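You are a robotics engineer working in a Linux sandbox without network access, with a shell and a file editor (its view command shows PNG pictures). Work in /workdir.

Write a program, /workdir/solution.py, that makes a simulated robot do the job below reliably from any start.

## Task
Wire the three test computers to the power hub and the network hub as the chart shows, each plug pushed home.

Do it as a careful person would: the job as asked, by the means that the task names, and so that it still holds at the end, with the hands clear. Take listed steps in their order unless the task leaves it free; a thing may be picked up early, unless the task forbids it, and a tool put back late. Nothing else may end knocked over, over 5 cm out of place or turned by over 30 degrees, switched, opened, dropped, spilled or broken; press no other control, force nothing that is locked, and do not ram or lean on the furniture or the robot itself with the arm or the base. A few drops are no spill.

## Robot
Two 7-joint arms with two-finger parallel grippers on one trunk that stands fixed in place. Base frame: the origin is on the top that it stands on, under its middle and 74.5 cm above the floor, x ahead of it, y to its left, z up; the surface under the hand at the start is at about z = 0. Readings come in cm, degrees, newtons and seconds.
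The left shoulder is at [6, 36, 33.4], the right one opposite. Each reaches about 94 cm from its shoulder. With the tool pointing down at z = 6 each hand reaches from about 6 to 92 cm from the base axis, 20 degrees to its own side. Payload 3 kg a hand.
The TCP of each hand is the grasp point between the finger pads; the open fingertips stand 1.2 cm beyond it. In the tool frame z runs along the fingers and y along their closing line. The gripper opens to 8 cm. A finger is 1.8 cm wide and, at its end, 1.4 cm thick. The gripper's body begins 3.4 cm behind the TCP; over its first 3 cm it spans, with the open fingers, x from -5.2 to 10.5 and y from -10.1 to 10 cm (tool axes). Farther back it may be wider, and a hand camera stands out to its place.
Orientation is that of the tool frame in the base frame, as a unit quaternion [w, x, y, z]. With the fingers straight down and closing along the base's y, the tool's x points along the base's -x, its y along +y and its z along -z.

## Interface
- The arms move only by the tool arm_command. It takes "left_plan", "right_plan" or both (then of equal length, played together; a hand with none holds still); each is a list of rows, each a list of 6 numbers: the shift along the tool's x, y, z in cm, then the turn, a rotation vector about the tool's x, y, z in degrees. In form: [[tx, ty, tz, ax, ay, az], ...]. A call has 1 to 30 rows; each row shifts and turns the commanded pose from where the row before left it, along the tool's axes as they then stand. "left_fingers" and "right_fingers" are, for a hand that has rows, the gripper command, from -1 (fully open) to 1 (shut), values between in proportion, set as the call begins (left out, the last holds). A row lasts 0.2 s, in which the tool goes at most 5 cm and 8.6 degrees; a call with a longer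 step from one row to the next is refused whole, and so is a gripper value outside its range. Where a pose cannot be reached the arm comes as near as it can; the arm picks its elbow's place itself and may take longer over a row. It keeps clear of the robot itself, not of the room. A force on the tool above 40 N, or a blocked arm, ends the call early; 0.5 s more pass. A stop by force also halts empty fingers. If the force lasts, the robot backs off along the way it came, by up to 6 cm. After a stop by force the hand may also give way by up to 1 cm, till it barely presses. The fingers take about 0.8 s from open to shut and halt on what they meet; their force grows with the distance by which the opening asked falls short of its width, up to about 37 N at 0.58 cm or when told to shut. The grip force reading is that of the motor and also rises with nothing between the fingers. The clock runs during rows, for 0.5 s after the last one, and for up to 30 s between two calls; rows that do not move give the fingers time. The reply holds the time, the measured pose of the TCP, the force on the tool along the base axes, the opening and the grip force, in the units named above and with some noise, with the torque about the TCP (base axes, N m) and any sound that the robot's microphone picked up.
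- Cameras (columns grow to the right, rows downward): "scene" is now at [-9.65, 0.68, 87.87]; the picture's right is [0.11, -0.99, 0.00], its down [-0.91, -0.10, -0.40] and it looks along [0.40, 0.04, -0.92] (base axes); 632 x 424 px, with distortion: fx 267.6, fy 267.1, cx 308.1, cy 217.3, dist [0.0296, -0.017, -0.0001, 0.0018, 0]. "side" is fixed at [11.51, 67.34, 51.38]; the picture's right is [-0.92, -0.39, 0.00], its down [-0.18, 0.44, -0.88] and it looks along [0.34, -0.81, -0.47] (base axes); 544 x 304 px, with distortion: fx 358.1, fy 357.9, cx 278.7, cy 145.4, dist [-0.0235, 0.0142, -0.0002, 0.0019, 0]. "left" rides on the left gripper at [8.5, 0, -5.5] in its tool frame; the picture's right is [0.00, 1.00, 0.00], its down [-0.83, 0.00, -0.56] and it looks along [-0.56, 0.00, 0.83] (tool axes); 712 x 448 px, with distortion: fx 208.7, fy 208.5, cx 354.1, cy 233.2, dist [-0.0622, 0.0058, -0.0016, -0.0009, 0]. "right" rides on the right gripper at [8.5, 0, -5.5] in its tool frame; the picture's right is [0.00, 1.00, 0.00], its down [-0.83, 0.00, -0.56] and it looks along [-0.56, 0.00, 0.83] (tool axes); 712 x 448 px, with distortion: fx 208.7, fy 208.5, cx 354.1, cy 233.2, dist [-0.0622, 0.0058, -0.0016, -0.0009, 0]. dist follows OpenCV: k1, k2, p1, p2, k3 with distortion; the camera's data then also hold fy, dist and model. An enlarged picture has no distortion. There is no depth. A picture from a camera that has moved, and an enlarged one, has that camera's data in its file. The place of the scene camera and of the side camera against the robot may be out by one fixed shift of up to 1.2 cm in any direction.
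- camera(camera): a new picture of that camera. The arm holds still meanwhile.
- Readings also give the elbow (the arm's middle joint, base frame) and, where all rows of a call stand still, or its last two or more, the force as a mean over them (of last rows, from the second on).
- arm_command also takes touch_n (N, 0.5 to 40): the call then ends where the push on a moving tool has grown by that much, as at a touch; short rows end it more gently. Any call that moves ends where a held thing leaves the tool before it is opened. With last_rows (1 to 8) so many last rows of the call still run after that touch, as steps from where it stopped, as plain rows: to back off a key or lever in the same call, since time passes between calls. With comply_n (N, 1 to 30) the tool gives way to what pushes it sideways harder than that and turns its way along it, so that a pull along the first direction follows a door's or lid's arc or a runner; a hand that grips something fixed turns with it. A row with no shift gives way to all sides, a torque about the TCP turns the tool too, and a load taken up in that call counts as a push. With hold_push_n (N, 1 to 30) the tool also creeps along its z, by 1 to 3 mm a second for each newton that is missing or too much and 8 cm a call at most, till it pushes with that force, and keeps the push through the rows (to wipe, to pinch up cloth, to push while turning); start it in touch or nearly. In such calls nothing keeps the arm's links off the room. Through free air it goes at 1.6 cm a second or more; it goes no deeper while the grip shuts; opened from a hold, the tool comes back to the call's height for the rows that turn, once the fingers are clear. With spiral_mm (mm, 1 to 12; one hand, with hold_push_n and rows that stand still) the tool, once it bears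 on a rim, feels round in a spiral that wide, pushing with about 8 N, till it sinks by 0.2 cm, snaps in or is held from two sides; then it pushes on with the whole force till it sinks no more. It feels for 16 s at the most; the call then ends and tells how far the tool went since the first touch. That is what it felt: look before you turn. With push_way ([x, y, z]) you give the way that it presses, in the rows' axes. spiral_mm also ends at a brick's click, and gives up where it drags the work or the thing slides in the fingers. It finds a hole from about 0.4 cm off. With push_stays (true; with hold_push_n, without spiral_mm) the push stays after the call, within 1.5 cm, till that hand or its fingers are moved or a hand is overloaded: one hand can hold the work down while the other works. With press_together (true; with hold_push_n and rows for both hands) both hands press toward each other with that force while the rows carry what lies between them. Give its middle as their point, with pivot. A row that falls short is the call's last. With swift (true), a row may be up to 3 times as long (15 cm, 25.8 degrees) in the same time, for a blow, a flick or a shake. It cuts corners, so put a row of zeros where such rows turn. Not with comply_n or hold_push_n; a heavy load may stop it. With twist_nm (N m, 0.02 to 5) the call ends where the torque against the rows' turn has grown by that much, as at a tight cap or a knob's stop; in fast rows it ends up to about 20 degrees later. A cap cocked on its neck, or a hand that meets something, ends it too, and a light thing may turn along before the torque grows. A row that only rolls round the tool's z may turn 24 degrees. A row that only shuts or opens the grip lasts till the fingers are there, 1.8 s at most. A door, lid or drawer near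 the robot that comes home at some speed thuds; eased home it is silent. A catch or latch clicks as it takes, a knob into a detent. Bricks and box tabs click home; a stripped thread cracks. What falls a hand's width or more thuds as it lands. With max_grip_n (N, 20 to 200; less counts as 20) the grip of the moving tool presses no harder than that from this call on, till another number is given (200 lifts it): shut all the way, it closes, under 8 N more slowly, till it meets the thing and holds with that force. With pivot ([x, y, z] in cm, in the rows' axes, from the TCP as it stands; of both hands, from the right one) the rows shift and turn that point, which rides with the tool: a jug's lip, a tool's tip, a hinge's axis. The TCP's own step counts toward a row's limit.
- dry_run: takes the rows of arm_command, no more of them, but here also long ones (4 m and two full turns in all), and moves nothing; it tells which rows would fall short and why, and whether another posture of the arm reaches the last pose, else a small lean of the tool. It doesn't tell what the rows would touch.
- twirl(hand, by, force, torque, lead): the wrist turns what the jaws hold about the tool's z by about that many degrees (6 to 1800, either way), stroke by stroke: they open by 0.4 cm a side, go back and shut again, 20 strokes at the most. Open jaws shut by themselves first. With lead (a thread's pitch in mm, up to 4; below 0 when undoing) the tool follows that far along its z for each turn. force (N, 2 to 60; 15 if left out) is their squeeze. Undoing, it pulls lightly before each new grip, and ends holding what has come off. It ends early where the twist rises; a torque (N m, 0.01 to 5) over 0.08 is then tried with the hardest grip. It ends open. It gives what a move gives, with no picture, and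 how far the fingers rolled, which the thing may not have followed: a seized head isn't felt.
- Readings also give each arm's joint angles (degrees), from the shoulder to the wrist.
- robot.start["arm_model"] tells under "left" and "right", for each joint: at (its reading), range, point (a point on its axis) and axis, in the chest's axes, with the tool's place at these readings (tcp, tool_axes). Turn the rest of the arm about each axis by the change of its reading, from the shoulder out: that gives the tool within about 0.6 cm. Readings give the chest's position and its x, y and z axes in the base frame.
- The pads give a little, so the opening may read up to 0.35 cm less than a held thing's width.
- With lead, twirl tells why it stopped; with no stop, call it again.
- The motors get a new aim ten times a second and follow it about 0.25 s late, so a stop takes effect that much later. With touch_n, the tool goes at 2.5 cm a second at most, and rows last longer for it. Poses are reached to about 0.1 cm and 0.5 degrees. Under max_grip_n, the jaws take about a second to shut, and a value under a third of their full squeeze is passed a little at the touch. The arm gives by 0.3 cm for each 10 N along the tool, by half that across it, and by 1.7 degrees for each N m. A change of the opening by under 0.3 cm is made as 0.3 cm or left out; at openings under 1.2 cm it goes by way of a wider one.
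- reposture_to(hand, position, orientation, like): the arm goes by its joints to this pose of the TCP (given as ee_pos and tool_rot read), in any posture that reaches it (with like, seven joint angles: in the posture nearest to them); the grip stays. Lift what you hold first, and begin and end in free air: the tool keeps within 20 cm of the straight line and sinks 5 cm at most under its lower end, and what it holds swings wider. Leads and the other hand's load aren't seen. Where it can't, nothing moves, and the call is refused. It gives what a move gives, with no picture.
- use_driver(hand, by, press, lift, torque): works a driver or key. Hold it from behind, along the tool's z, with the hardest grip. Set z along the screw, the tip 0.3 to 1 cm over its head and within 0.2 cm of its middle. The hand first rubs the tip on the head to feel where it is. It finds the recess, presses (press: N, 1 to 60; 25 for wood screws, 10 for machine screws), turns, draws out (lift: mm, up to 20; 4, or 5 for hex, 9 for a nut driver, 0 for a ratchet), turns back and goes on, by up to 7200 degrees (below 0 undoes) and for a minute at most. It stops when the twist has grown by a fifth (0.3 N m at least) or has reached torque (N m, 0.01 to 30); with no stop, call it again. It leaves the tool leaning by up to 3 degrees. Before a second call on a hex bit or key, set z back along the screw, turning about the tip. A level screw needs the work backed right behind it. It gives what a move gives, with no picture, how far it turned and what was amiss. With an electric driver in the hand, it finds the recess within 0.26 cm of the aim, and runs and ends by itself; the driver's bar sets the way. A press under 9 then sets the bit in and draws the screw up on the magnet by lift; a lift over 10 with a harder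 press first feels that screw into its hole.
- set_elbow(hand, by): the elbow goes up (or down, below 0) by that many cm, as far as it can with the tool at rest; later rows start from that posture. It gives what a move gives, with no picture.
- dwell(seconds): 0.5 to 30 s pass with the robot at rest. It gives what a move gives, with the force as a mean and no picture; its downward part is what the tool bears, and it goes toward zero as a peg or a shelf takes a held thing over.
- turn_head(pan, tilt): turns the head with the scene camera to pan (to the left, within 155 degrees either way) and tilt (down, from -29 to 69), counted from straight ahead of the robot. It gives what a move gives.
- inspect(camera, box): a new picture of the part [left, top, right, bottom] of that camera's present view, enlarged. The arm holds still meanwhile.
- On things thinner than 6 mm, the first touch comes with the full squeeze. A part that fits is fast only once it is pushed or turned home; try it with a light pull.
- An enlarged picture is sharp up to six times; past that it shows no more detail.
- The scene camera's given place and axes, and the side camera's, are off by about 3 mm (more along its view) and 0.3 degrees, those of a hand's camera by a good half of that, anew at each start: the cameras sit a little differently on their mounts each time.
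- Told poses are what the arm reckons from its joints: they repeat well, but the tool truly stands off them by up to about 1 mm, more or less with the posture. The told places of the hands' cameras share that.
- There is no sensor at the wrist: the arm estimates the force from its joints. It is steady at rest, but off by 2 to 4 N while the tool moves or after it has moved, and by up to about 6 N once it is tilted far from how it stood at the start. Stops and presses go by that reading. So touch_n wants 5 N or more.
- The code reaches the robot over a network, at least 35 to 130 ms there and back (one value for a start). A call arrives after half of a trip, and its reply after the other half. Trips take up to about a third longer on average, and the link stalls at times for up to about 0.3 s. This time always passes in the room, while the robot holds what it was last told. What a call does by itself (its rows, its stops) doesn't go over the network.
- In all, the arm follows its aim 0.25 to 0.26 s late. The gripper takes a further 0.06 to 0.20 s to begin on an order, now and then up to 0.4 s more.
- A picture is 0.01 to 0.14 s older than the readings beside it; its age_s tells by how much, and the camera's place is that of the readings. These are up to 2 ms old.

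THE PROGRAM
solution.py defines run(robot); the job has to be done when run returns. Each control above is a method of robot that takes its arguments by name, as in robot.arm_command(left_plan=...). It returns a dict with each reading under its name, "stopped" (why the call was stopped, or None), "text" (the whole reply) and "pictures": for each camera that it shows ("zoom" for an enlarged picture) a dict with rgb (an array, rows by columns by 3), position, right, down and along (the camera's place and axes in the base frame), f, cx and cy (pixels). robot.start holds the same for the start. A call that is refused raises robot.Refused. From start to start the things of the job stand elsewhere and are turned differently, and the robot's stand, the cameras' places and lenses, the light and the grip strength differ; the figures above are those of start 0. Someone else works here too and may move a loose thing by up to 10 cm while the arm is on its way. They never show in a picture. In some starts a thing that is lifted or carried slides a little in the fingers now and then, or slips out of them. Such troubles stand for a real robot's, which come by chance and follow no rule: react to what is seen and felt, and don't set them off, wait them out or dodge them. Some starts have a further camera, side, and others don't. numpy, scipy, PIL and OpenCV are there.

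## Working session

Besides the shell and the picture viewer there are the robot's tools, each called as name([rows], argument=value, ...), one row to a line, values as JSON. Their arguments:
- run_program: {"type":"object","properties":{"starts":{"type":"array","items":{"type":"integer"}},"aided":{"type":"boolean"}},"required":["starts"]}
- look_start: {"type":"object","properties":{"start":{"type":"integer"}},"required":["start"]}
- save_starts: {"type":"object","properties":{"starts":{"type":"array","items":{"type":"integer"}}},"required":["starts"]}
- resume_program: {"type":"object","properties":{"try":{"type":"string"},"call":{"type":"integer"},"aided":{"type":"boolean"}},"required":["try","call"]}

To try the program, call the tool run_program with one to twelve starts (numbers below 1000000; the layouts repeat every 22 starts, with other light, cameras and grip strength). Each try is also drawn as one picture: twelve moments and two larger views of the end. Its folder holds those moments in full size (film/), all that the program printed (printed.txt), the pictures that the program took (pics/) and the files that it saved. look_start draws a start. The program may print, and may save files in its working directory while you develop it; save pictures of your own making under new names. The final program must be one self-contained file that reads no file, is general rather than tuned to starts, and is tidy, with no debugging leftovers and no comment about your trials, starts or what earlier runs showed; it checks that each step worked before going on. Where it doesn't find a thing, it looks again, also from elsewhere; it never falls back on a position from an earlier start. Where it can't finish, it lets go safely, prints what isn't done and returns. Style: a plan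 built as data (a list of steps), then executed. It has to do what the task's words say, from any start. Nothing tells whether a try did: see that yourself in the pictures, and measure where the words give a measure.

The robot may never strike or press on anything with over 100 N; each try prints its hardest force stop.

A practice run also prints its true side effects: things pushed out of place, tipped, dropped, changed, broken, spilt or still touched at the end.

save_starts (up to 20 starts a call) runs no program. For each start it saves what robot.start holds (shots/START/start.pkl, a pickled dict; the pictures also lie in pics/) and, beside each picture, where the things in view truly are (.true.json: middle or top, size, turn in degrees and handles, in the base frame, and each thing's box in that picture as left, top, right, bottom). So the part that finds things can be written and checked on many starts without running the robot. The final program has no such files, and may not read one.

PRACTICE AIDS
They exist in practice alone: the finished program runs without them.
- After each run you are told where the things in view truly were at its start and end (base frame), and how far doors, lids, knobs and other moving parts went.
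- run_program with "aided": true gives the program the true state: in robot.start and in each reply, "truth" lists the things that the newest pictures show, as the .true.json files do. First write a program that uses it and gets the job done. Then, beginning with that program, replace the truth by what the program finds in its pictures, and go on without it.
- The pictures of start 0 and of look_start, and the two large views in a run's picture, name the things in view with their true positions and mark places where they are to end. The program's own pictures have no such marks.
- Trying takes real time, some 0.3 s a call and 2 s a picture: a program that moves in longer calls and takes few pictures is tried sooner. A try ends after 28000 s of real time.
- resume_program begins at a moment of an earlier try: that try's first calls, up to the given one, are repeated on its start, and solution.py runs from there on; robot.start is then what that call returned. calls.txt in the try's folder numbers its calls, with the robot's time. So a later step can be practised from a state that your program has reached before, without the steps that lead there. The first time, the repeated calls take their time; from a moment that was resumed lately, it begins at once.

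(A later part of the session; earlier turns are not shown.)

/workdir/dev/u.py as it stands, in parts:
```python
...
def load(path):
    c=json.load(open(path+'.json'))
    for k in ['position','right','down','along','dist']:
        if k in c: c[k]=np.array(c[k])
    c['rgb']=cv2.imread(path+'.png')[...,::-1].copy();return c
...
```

View /workdir/runs/059_start317/film.png

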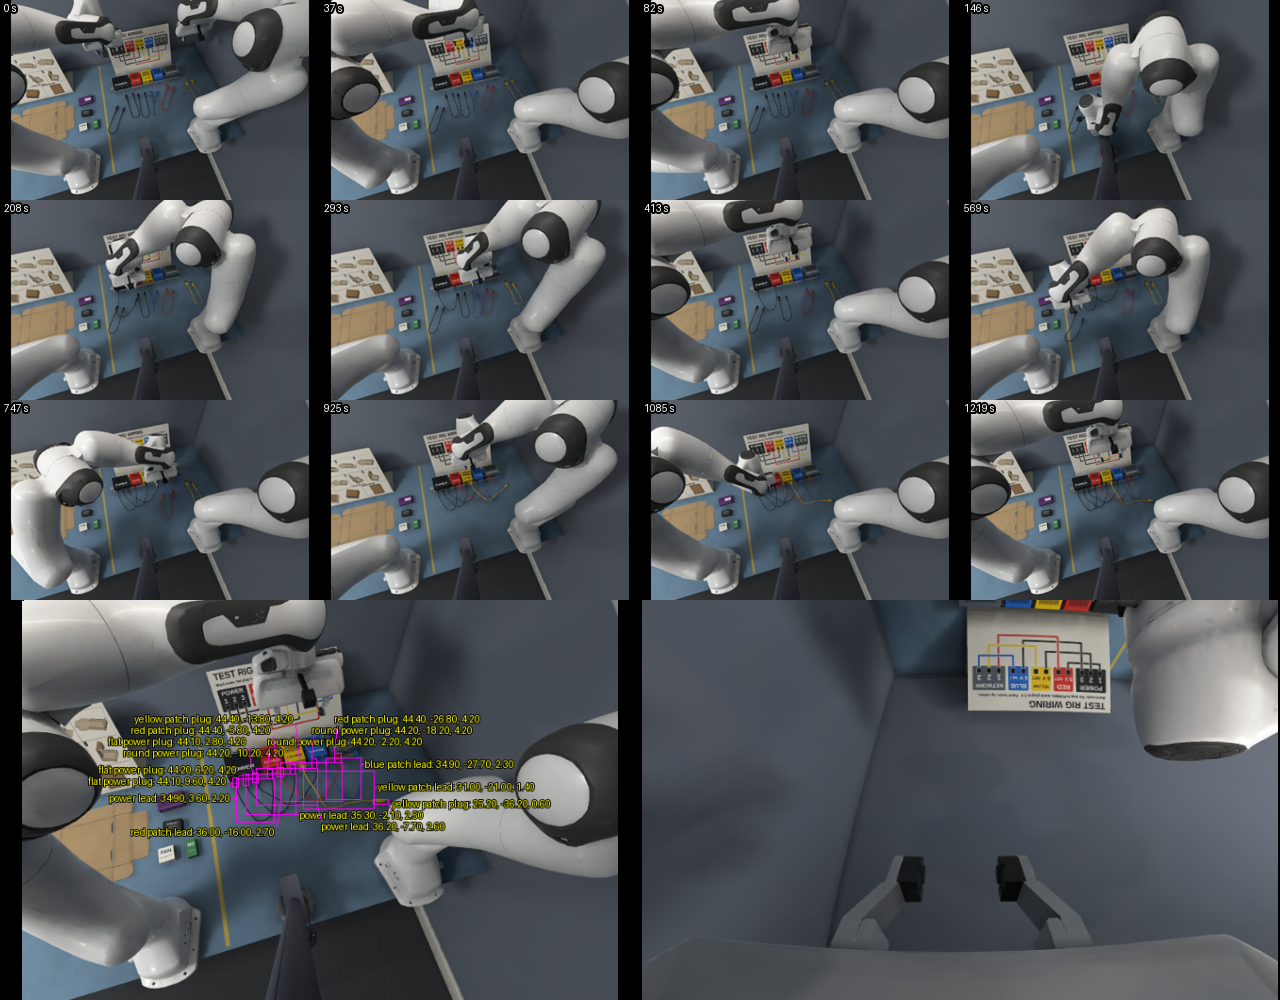

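```bash
cd /workdir; cat > tmp/blue.py <<'EOF'
import sys,glob,json,cv2,numpy as np
rows=[]
for d in sys.argv[1:]:
    shots=[]
    for f in sorted(glob.glob(d+'/pics/*_zoom.png'),key=lambda f:int(f.split('/')[-1].split('_')[0])):
        j=json.load(open(f[:-4]+'.json'));shots.append((f,np.array(j['position'])))
    low=[(f,p) for f,p in shots if 14.5<p[2]<19.5]
    y0=low[0][1][1]
    pick=[[f for f,p in low if abs(p[1]-y0-y)<0.6][-1] for y in (-8.0,-18.2)]
    print(d,[f.split('/')[-1] for f in pick],'last',shots[-1][0].split('/')[-1])
    im=np.hstack([cv2.resize(cv2.imread(f),(356,224),interpolation=cv2.INTER_AREA) for f in pick])
    im=np.clip(im*1.3,0,255).astype(np.uint8)
    cv2.putText(im,d.split('start')[1],(4,216),0,0.7,(0,255,0),2);rows.append(im)
cv2.imwrite('/workdir/tmp/blue.png',np.vstack([np.hstack(rows[k:k+2]) for k in range(0,len(rows),2)]))
EOF
python tmp/blue.py runs/058_start* runs/059_start* 2>&1 | tail -14
python - <<'EOF'
import glob,json,numpy as np
for d,n in (('058_start307',9),('059_start317',22)):
    print(d)
    for f in sorted(glob.glob(f'/workdir/runs/{d}/pics/*.json'))[-n:]:
        j=json.load(open(f));print(' ',f.split('/')[-1],np.round(j['position'],1),round(j.get('f',0)))
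print(j.keys())
EOF
sed -n '/^class View/,/^    def project/p' dev/parts/10_geom.py; grep -n "^def find_leads" -A42 dev/parts/40_leads.py
```

```text
runs/058_start306 ['478_zoom.png', '480_zoom.png'] last 480_zoom.png
Traceback (most recent call last):
  File "/workdir/tmp/blue.py", line 9, in <module>
    pick=[[f for f,p in low if abs(p[1]-y0-y)<0.6][-1] for y in (-8.0,-18.2)]
          ~~~~~~~~~~~~~~~~~~~~~~~~~~~~~~~~~~~~~~~~^^^^
IndexError: list index out of range
058_start307
  538_zoom.json [ 21.8 -27.4  13.3] 608
  548_zoom.json [ 26.3 -11.9  12.2] 796
  550_zoom.json [27.1 -8.7 12.3] 796
  563_zoom.json [28.8 11.3 15.7] 811
  565_zoom.json [29.   1.2 15.4] 812
  567_zoom.json [28.8 -6.9 15.5] 812
  569_zoom.json [ 28.8 -14.9  15.5] 811
  571_zoom.json [ 28.9 -25.1  15.5] 811
  581_zoom.json [ 28.9 -25.1  15.5] 811
059_start317
  633_zoom.json [ 31.4 -13.   45. ] 466
  634_zoom.json [ 31.4 -13.   45. ] 474
  637_zoom.json [33.9  6.2 15.7] 812
  639_zoom.json [34.  -4.1 15.5] 812
  641_zoom.json [ 34.  -12.1  15.5] 812
  643_zoom.json [ 34.  -20.   15.5] 812
  645_zoom.json [ 34.  -30.2  15.5] 812
  648_zoom.json [ 31.5 -13.   45. ] 466
  649_zoom.json [ 31.5 -13.   45. ] 471
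  651_zoom.json [36.3 -3.1 45. ] 474
  652_zoom.json [36.4 -3.1 45. ] 452
  655_zoom.json [ 36.5 -18.1  45. ] 454
  656_zoom.json [ 36.5 -18.1  45. ] 472
  659_zoom.json [28.4 -7.1 45. ] 477
  660_zoom.json [28.4 -7.1 45. ] 465
  663_zoom.json [ 31.4 -13.1  45. ] 466
  664_zoom.json [ 31.4 -13.1  45. ] 471
  667_zoom.json [33.9  6.1 15.5] 811
  669_zoom.json [34.  -4.1 15.5] 811
  671_zoom.json [ 34.  -12.1  15.5] 811
  673_zoom.json [ 34.  -20.1  15.5] 811
  675_zoom.json [ 34.  -30.3  15.5] 811
dict_keys(['position', 'right', 'down', 'along', 'f', 'cx', 'cy', 'age_s'])
class View:
    """A picture with the place and the lens of its camera; of a hand camera, also with the tool's pose."""

    def __init__(self, picture, shift=(0.0, 0.0, 0.0)):
        self.rgb = np.asarray(picture["rgb"], np.float32)
        self.axes = np.array([picture["right"], picture["down"], picture["along"]], float)
        self.tool = self.axes.T @ CAMERA_AXES
        self.tcp = np.asarray(picture["position"], float) - self.tool @ CAMERA_PLACE
        self.eye = np.asarray(picture["position"], float) + self.tool @ shift
        self.focal = np.array([picture["f"], picture.get("fy", picture["f"])], float)
        self.centre = np.array([picture["cx"], picture["cy"]], float)
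        self.dist = np.asarray(picture.get("dist", np.zeros(5)), float)
        self.size = np.array(self.rgb.shape[1::-1])

    def project(self, points):
279:def find_leads(bench, colour, count, anchors, taken):
280-    """Up to count leads of a colour that have a loose end, each as a pair of plugs.
281-
282-    anchors are the sockets that hold one end of such a lead, taken are all sockets that hold a plug. A doubtful plug
283-    may point either way; the cable decides.
284-    """
285-    seated = [seated_plug(bench, socket, colour) for socket in taken]
286-    plugs = [plug for plug in find_plugs(bench, colour, 2 * count + 4)
287-             if plug.score > 0.45 and depth_of(bench.rig, plug.xy) < 30
288-             and all(np.linalg.norm(plug.xy - other.xy) > 1.5 for other in seated)]
289-    twins = [fit_plug(bench, colour, plug.xy, plug.yaw + 180, 0.5, 10.0) for plug in plugs if plug.score < 0.75]
290-    plugs += [twin for twin in twins if twin.score > 0.4]
291-    plugs += [plug for plug in seated if plug.socket in anchors]
292-    ridge, links = ridge_of(bench, colour), {}
293-    for plug in plugs:
294-        plug.cable, arrivals = follow_cable(bench, ridge, plug, CABLE_LENGTH + 3, [p for p in plugs if p is not plug])
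295-        for other, (cost, course) in arrivals.items():
296-            if cost < links.get((plug, other), (TRACED,))[0]:
297-                links[plug, other], links[other, plug] = (cost, course), (cost, course[::-1])
298-    pairs = {(a, b): pair_worth(a, b, links.get((a, b), (TRACED,))[0]) for a, b in itertools.combinations(plugs, 2)
299-             if not a.socket and ((a, b) in links or count == 1 or not b.socket)}
300-    pairs = {pair: worth for pair, worth in pairs.items() if worth > 0}
301-    choices = [leads for size in range(count + 1) for leads in itertools.combinations(pairs, size)
302-               if sum(not b.socket for _, b in leads) <= count - len(anchors)
303-               and not any(a.overlaps(b) for a, b in itertools.combinations(sum(leads, ()), 2))]
304-    leads = list(max(choices, key=lambda leads: sum(pairs[pair] for pair in leads)))
305-    for a, b in leads:
306-        if (a, b) in links:
307-            a.cable, b.cable = links[a, b][1], links[b, a][1]
308-    for plug in sorted(plugs, key=lambda plug: -plug.score - bool(plug.socket)):
309-        wanted = plug.socket or plug.score > 0.7 and sum(not b.socket for _, b in leads) < count - len(anchors)
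310-        if wanted and not any(map(plug.overlaps, sum(leads, ()))) and bench.at(ridge, plug.cable[:50]).mean() > 0.7:
311-            leads.append((unseen_partner(plug), plug))
312-    for a, b in leads:
313-        a.partner, b.partner = b, a
314-        for crossing in crossings(bench, [a], [b]):
315-            (a if crossing.under else b).pinned |= bool(crossing.behind < 13)
316-    return leads
317-
318-
319-def unseen_partner(plug):
320-    """The plug that must lie at the far end of another one's cable."""
321-    cable = plug.cable[int(2 * CABLE_LENGTH) - 2::-1]
```

```bash
cd /workdir; cat tmp/blue.py; ls runs | tail -15; wc -l solution.py; cat dev/parts/*.py | cmp - solution.py && echo same
```

```text
import sys,glob,json,cv2,numpy as np
rows=[]
for d in sys.argv[1:]:
    shots=[]
    for f in sorted(glob.glob(d+'/pics/*_zoom.png'),key=lambda f:int(f.split('/')[-1].split('_')[0])):
        j=json.load(open(f[:-4]+'.json'));shots.append((f,np.array(j['position'])))
    low=[(f,p) for f,p in shots if 14.5<p[2]<19.5]
    y0=low[0][1][1]
    pick=[[f for f,p in low if abs(p[1]-y0-y)<0.6][-1] for y in (-8.0,-18.2)]
    print(d,[f.split('/')[-1] for f in pick],'last',shots[-1][0].split('/')[-1])
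    im=np.hstack([cv2.resize(cv2.imread(f),(356,224),interpolation=cv2.INTER_AREA) for f in pick])
    im=np.clip(im*1.3,0,255).astype(np.uint8)
    cv2.putText(im,d.split('start')[1],(4,216),0,0.7,(0,255,0),2);rows.append(im)
cv2.imwrite('/workdir/tmp/blue.png',np.vstack([np.hstack(rows[k:k+2]) for k in range(0,len(rows),2)]))
057_start303
057_start304
057_start305
058_start306
058_start307
058_start308
058_start309
058_start310
058_start311
059_start312
059_start313
059_start314
059_start315
059_start316
059_start317
2200 solution.py
same
```

```bash
cd /workdir; cat > tmp/blue.py <<'E'
import sys,glob,json,cv2,numpy as np
rows=[]
for d in sys.argv[2:]:
    shots=[]
    for f in sorted(glob.glob(d+'/pics/*_zoom.png'),key=lambda f:int(f.split('/')[-1].split('_')[0])):
        j=json.load(open(f[:-4]+'.json'));shots.append((f,np.array(j['position']),j['f']))
    low=[(f,p) for f,p,fl in shots if 15.0<p[2]<16.1 and 700<fl<950]
    y0=max(p[1] for f,p in low)-18.2
    pick=[[f for f,p in low if abs(p[1]-y0-y)<0.9][-1] for y in (-8.0,-18.2)]
    print(d,round(y0,1),[f.split('/')[-1] for f in pick],'last',shots[-1][0].split('/')[-1])
    im=np.hstack([cv2.resize(cv2.imread(f),(474,298),interpolation=cv2.INTER_AREA) for f in pick])
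    im=np.clip(im*1.3,0,255).astype(np.uint8)
    cv2.putText(im,d.split('start')[1],(4,290),0,0.7,(0,255,0),2);rows.append(im)
cv2.imwrite(sys.argv[1],np.vstack([np.hstack(rows[k:k+2]) for k in range(0,len(rows),2)]))
E
python tmp/blue.py tmp/blueA.png runs/058_start*; python tmp/blue.py tmp/blueB.png runs/059_start*
```

```text
runs/058_start306 -7.0 ['478_zoom.png', '480_zoom.png'] last 480_zoom.png
runs/058_start307 -6.9 ['569_zoom.png', '581_zoom.png'] last 581_zoom.png
runs/058_start308 -6.9 ['476_zoom.png', '478_zoom.png'] last 478_zoom.png
runs/058_start309 -12.0 ['615_zoom.png', '628_zoom.png'] last 628_zoom.png
runs/058_start310 -7.0 ['526_zoom.png', '528_zoom.png'] last 538_zoom.png
runs/058_start311 -7.0 ['472_zoom.png', '474_zoom.png'] last 484_zoom.png
runs/059_start312 -11.9 ['621_zoom.png', '601_zoom.png'] last 621_zoom.png
runs/059_start313 -7.0 ['581_zoom.png', '583_zoom.png'] last 583_zoom.png
runs/059_start314 -7.0 ['499_zoom.png', '501_zoom.png'] last 501_zoom.png
runs/059_start315 -11.7 ['949_zoom.png', '961_zoom.png'] last 961_zoom.png
runs/059_start316 -7.0 ['471_zoom.png', '473_zoom.png'] last 473_zoom.png
runs/059_start317 -12.0 ['673_zoom.png', '675_zoom.png'] last 675_zoom.png
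```

View /workdir/tmp/blueA.png

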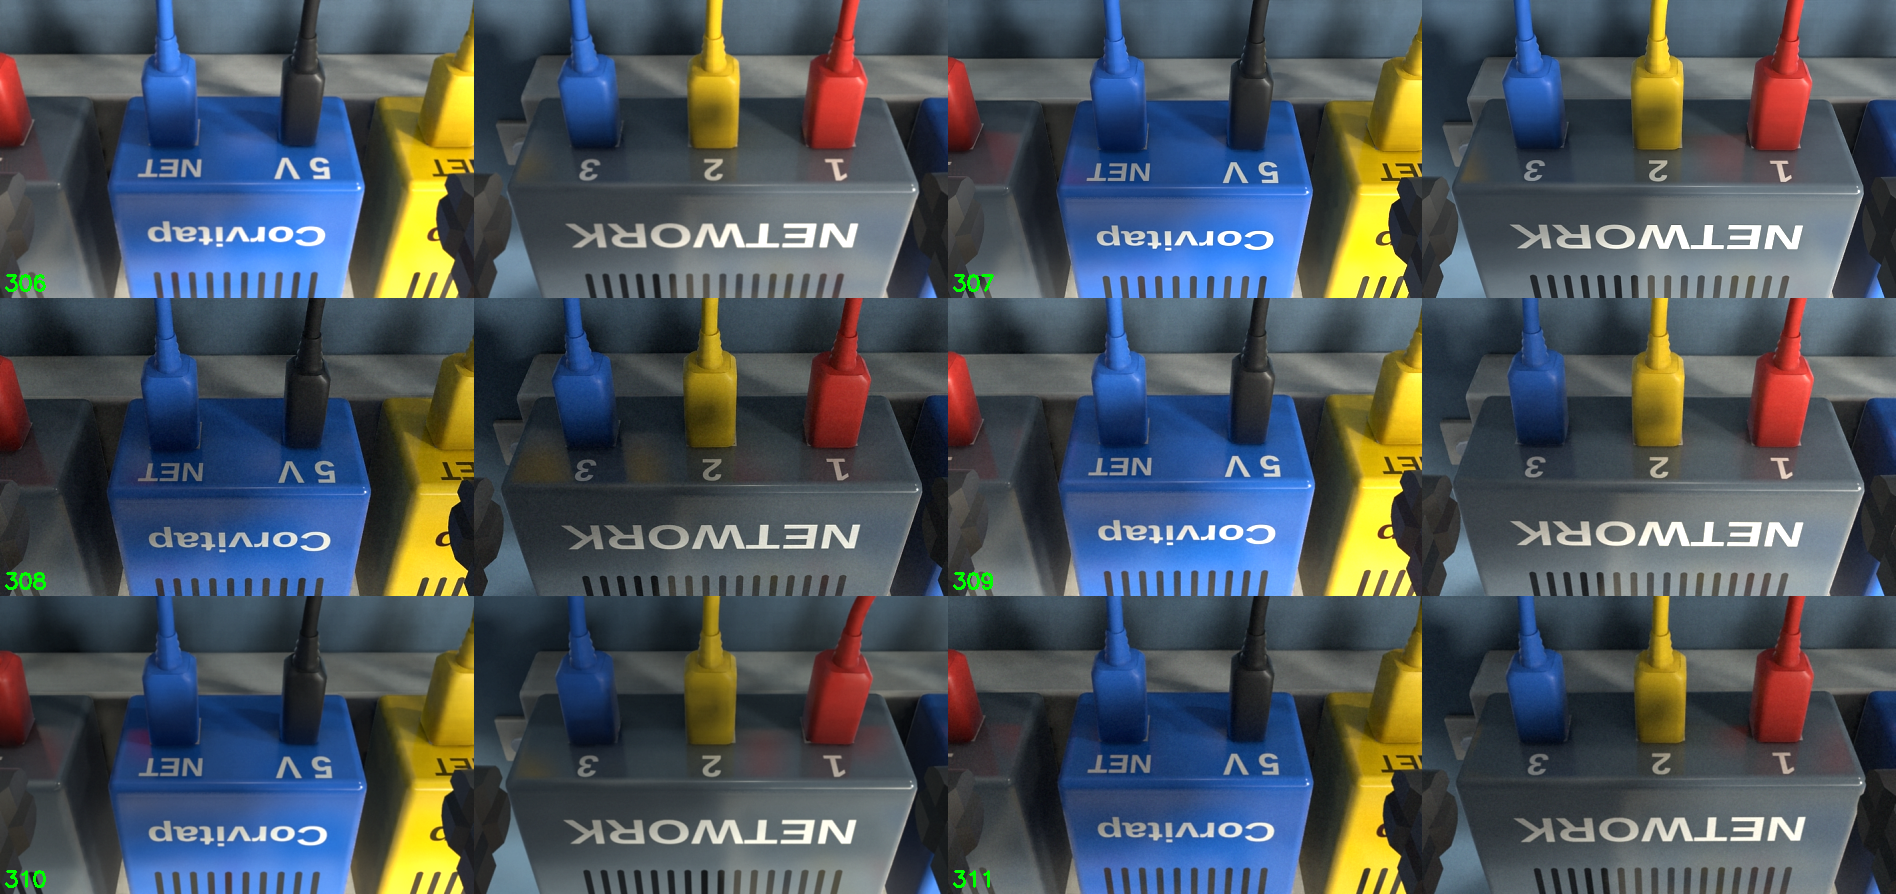

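View /workdir/tmp/blueB.png

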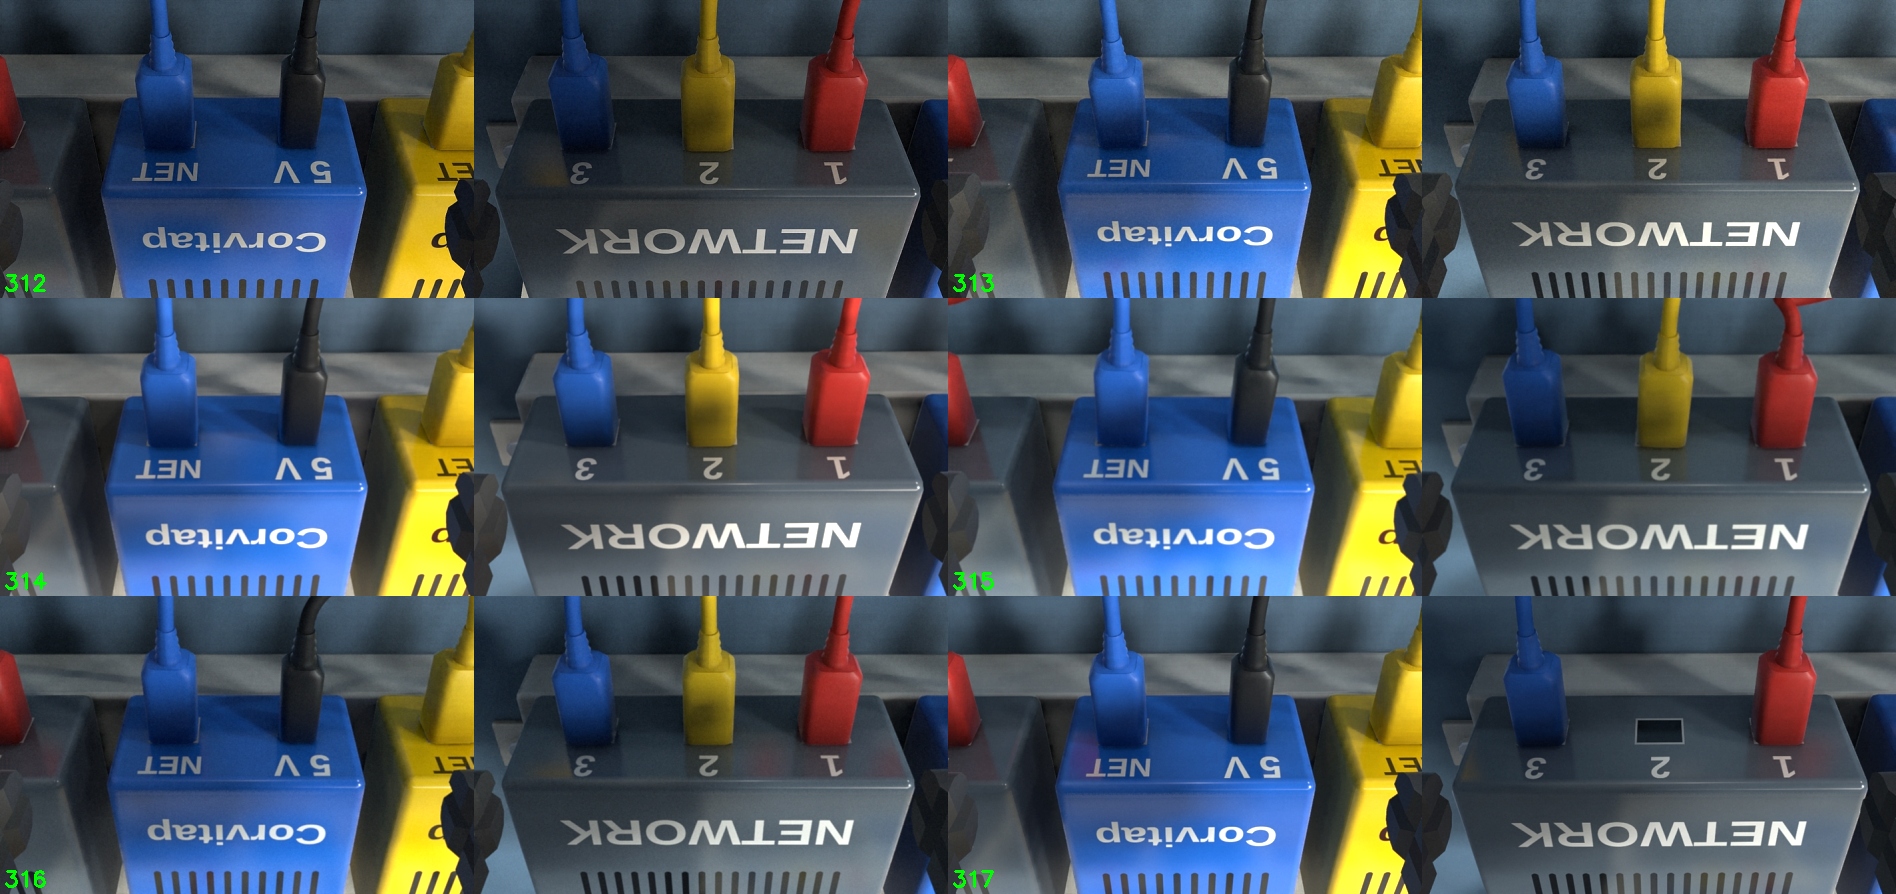

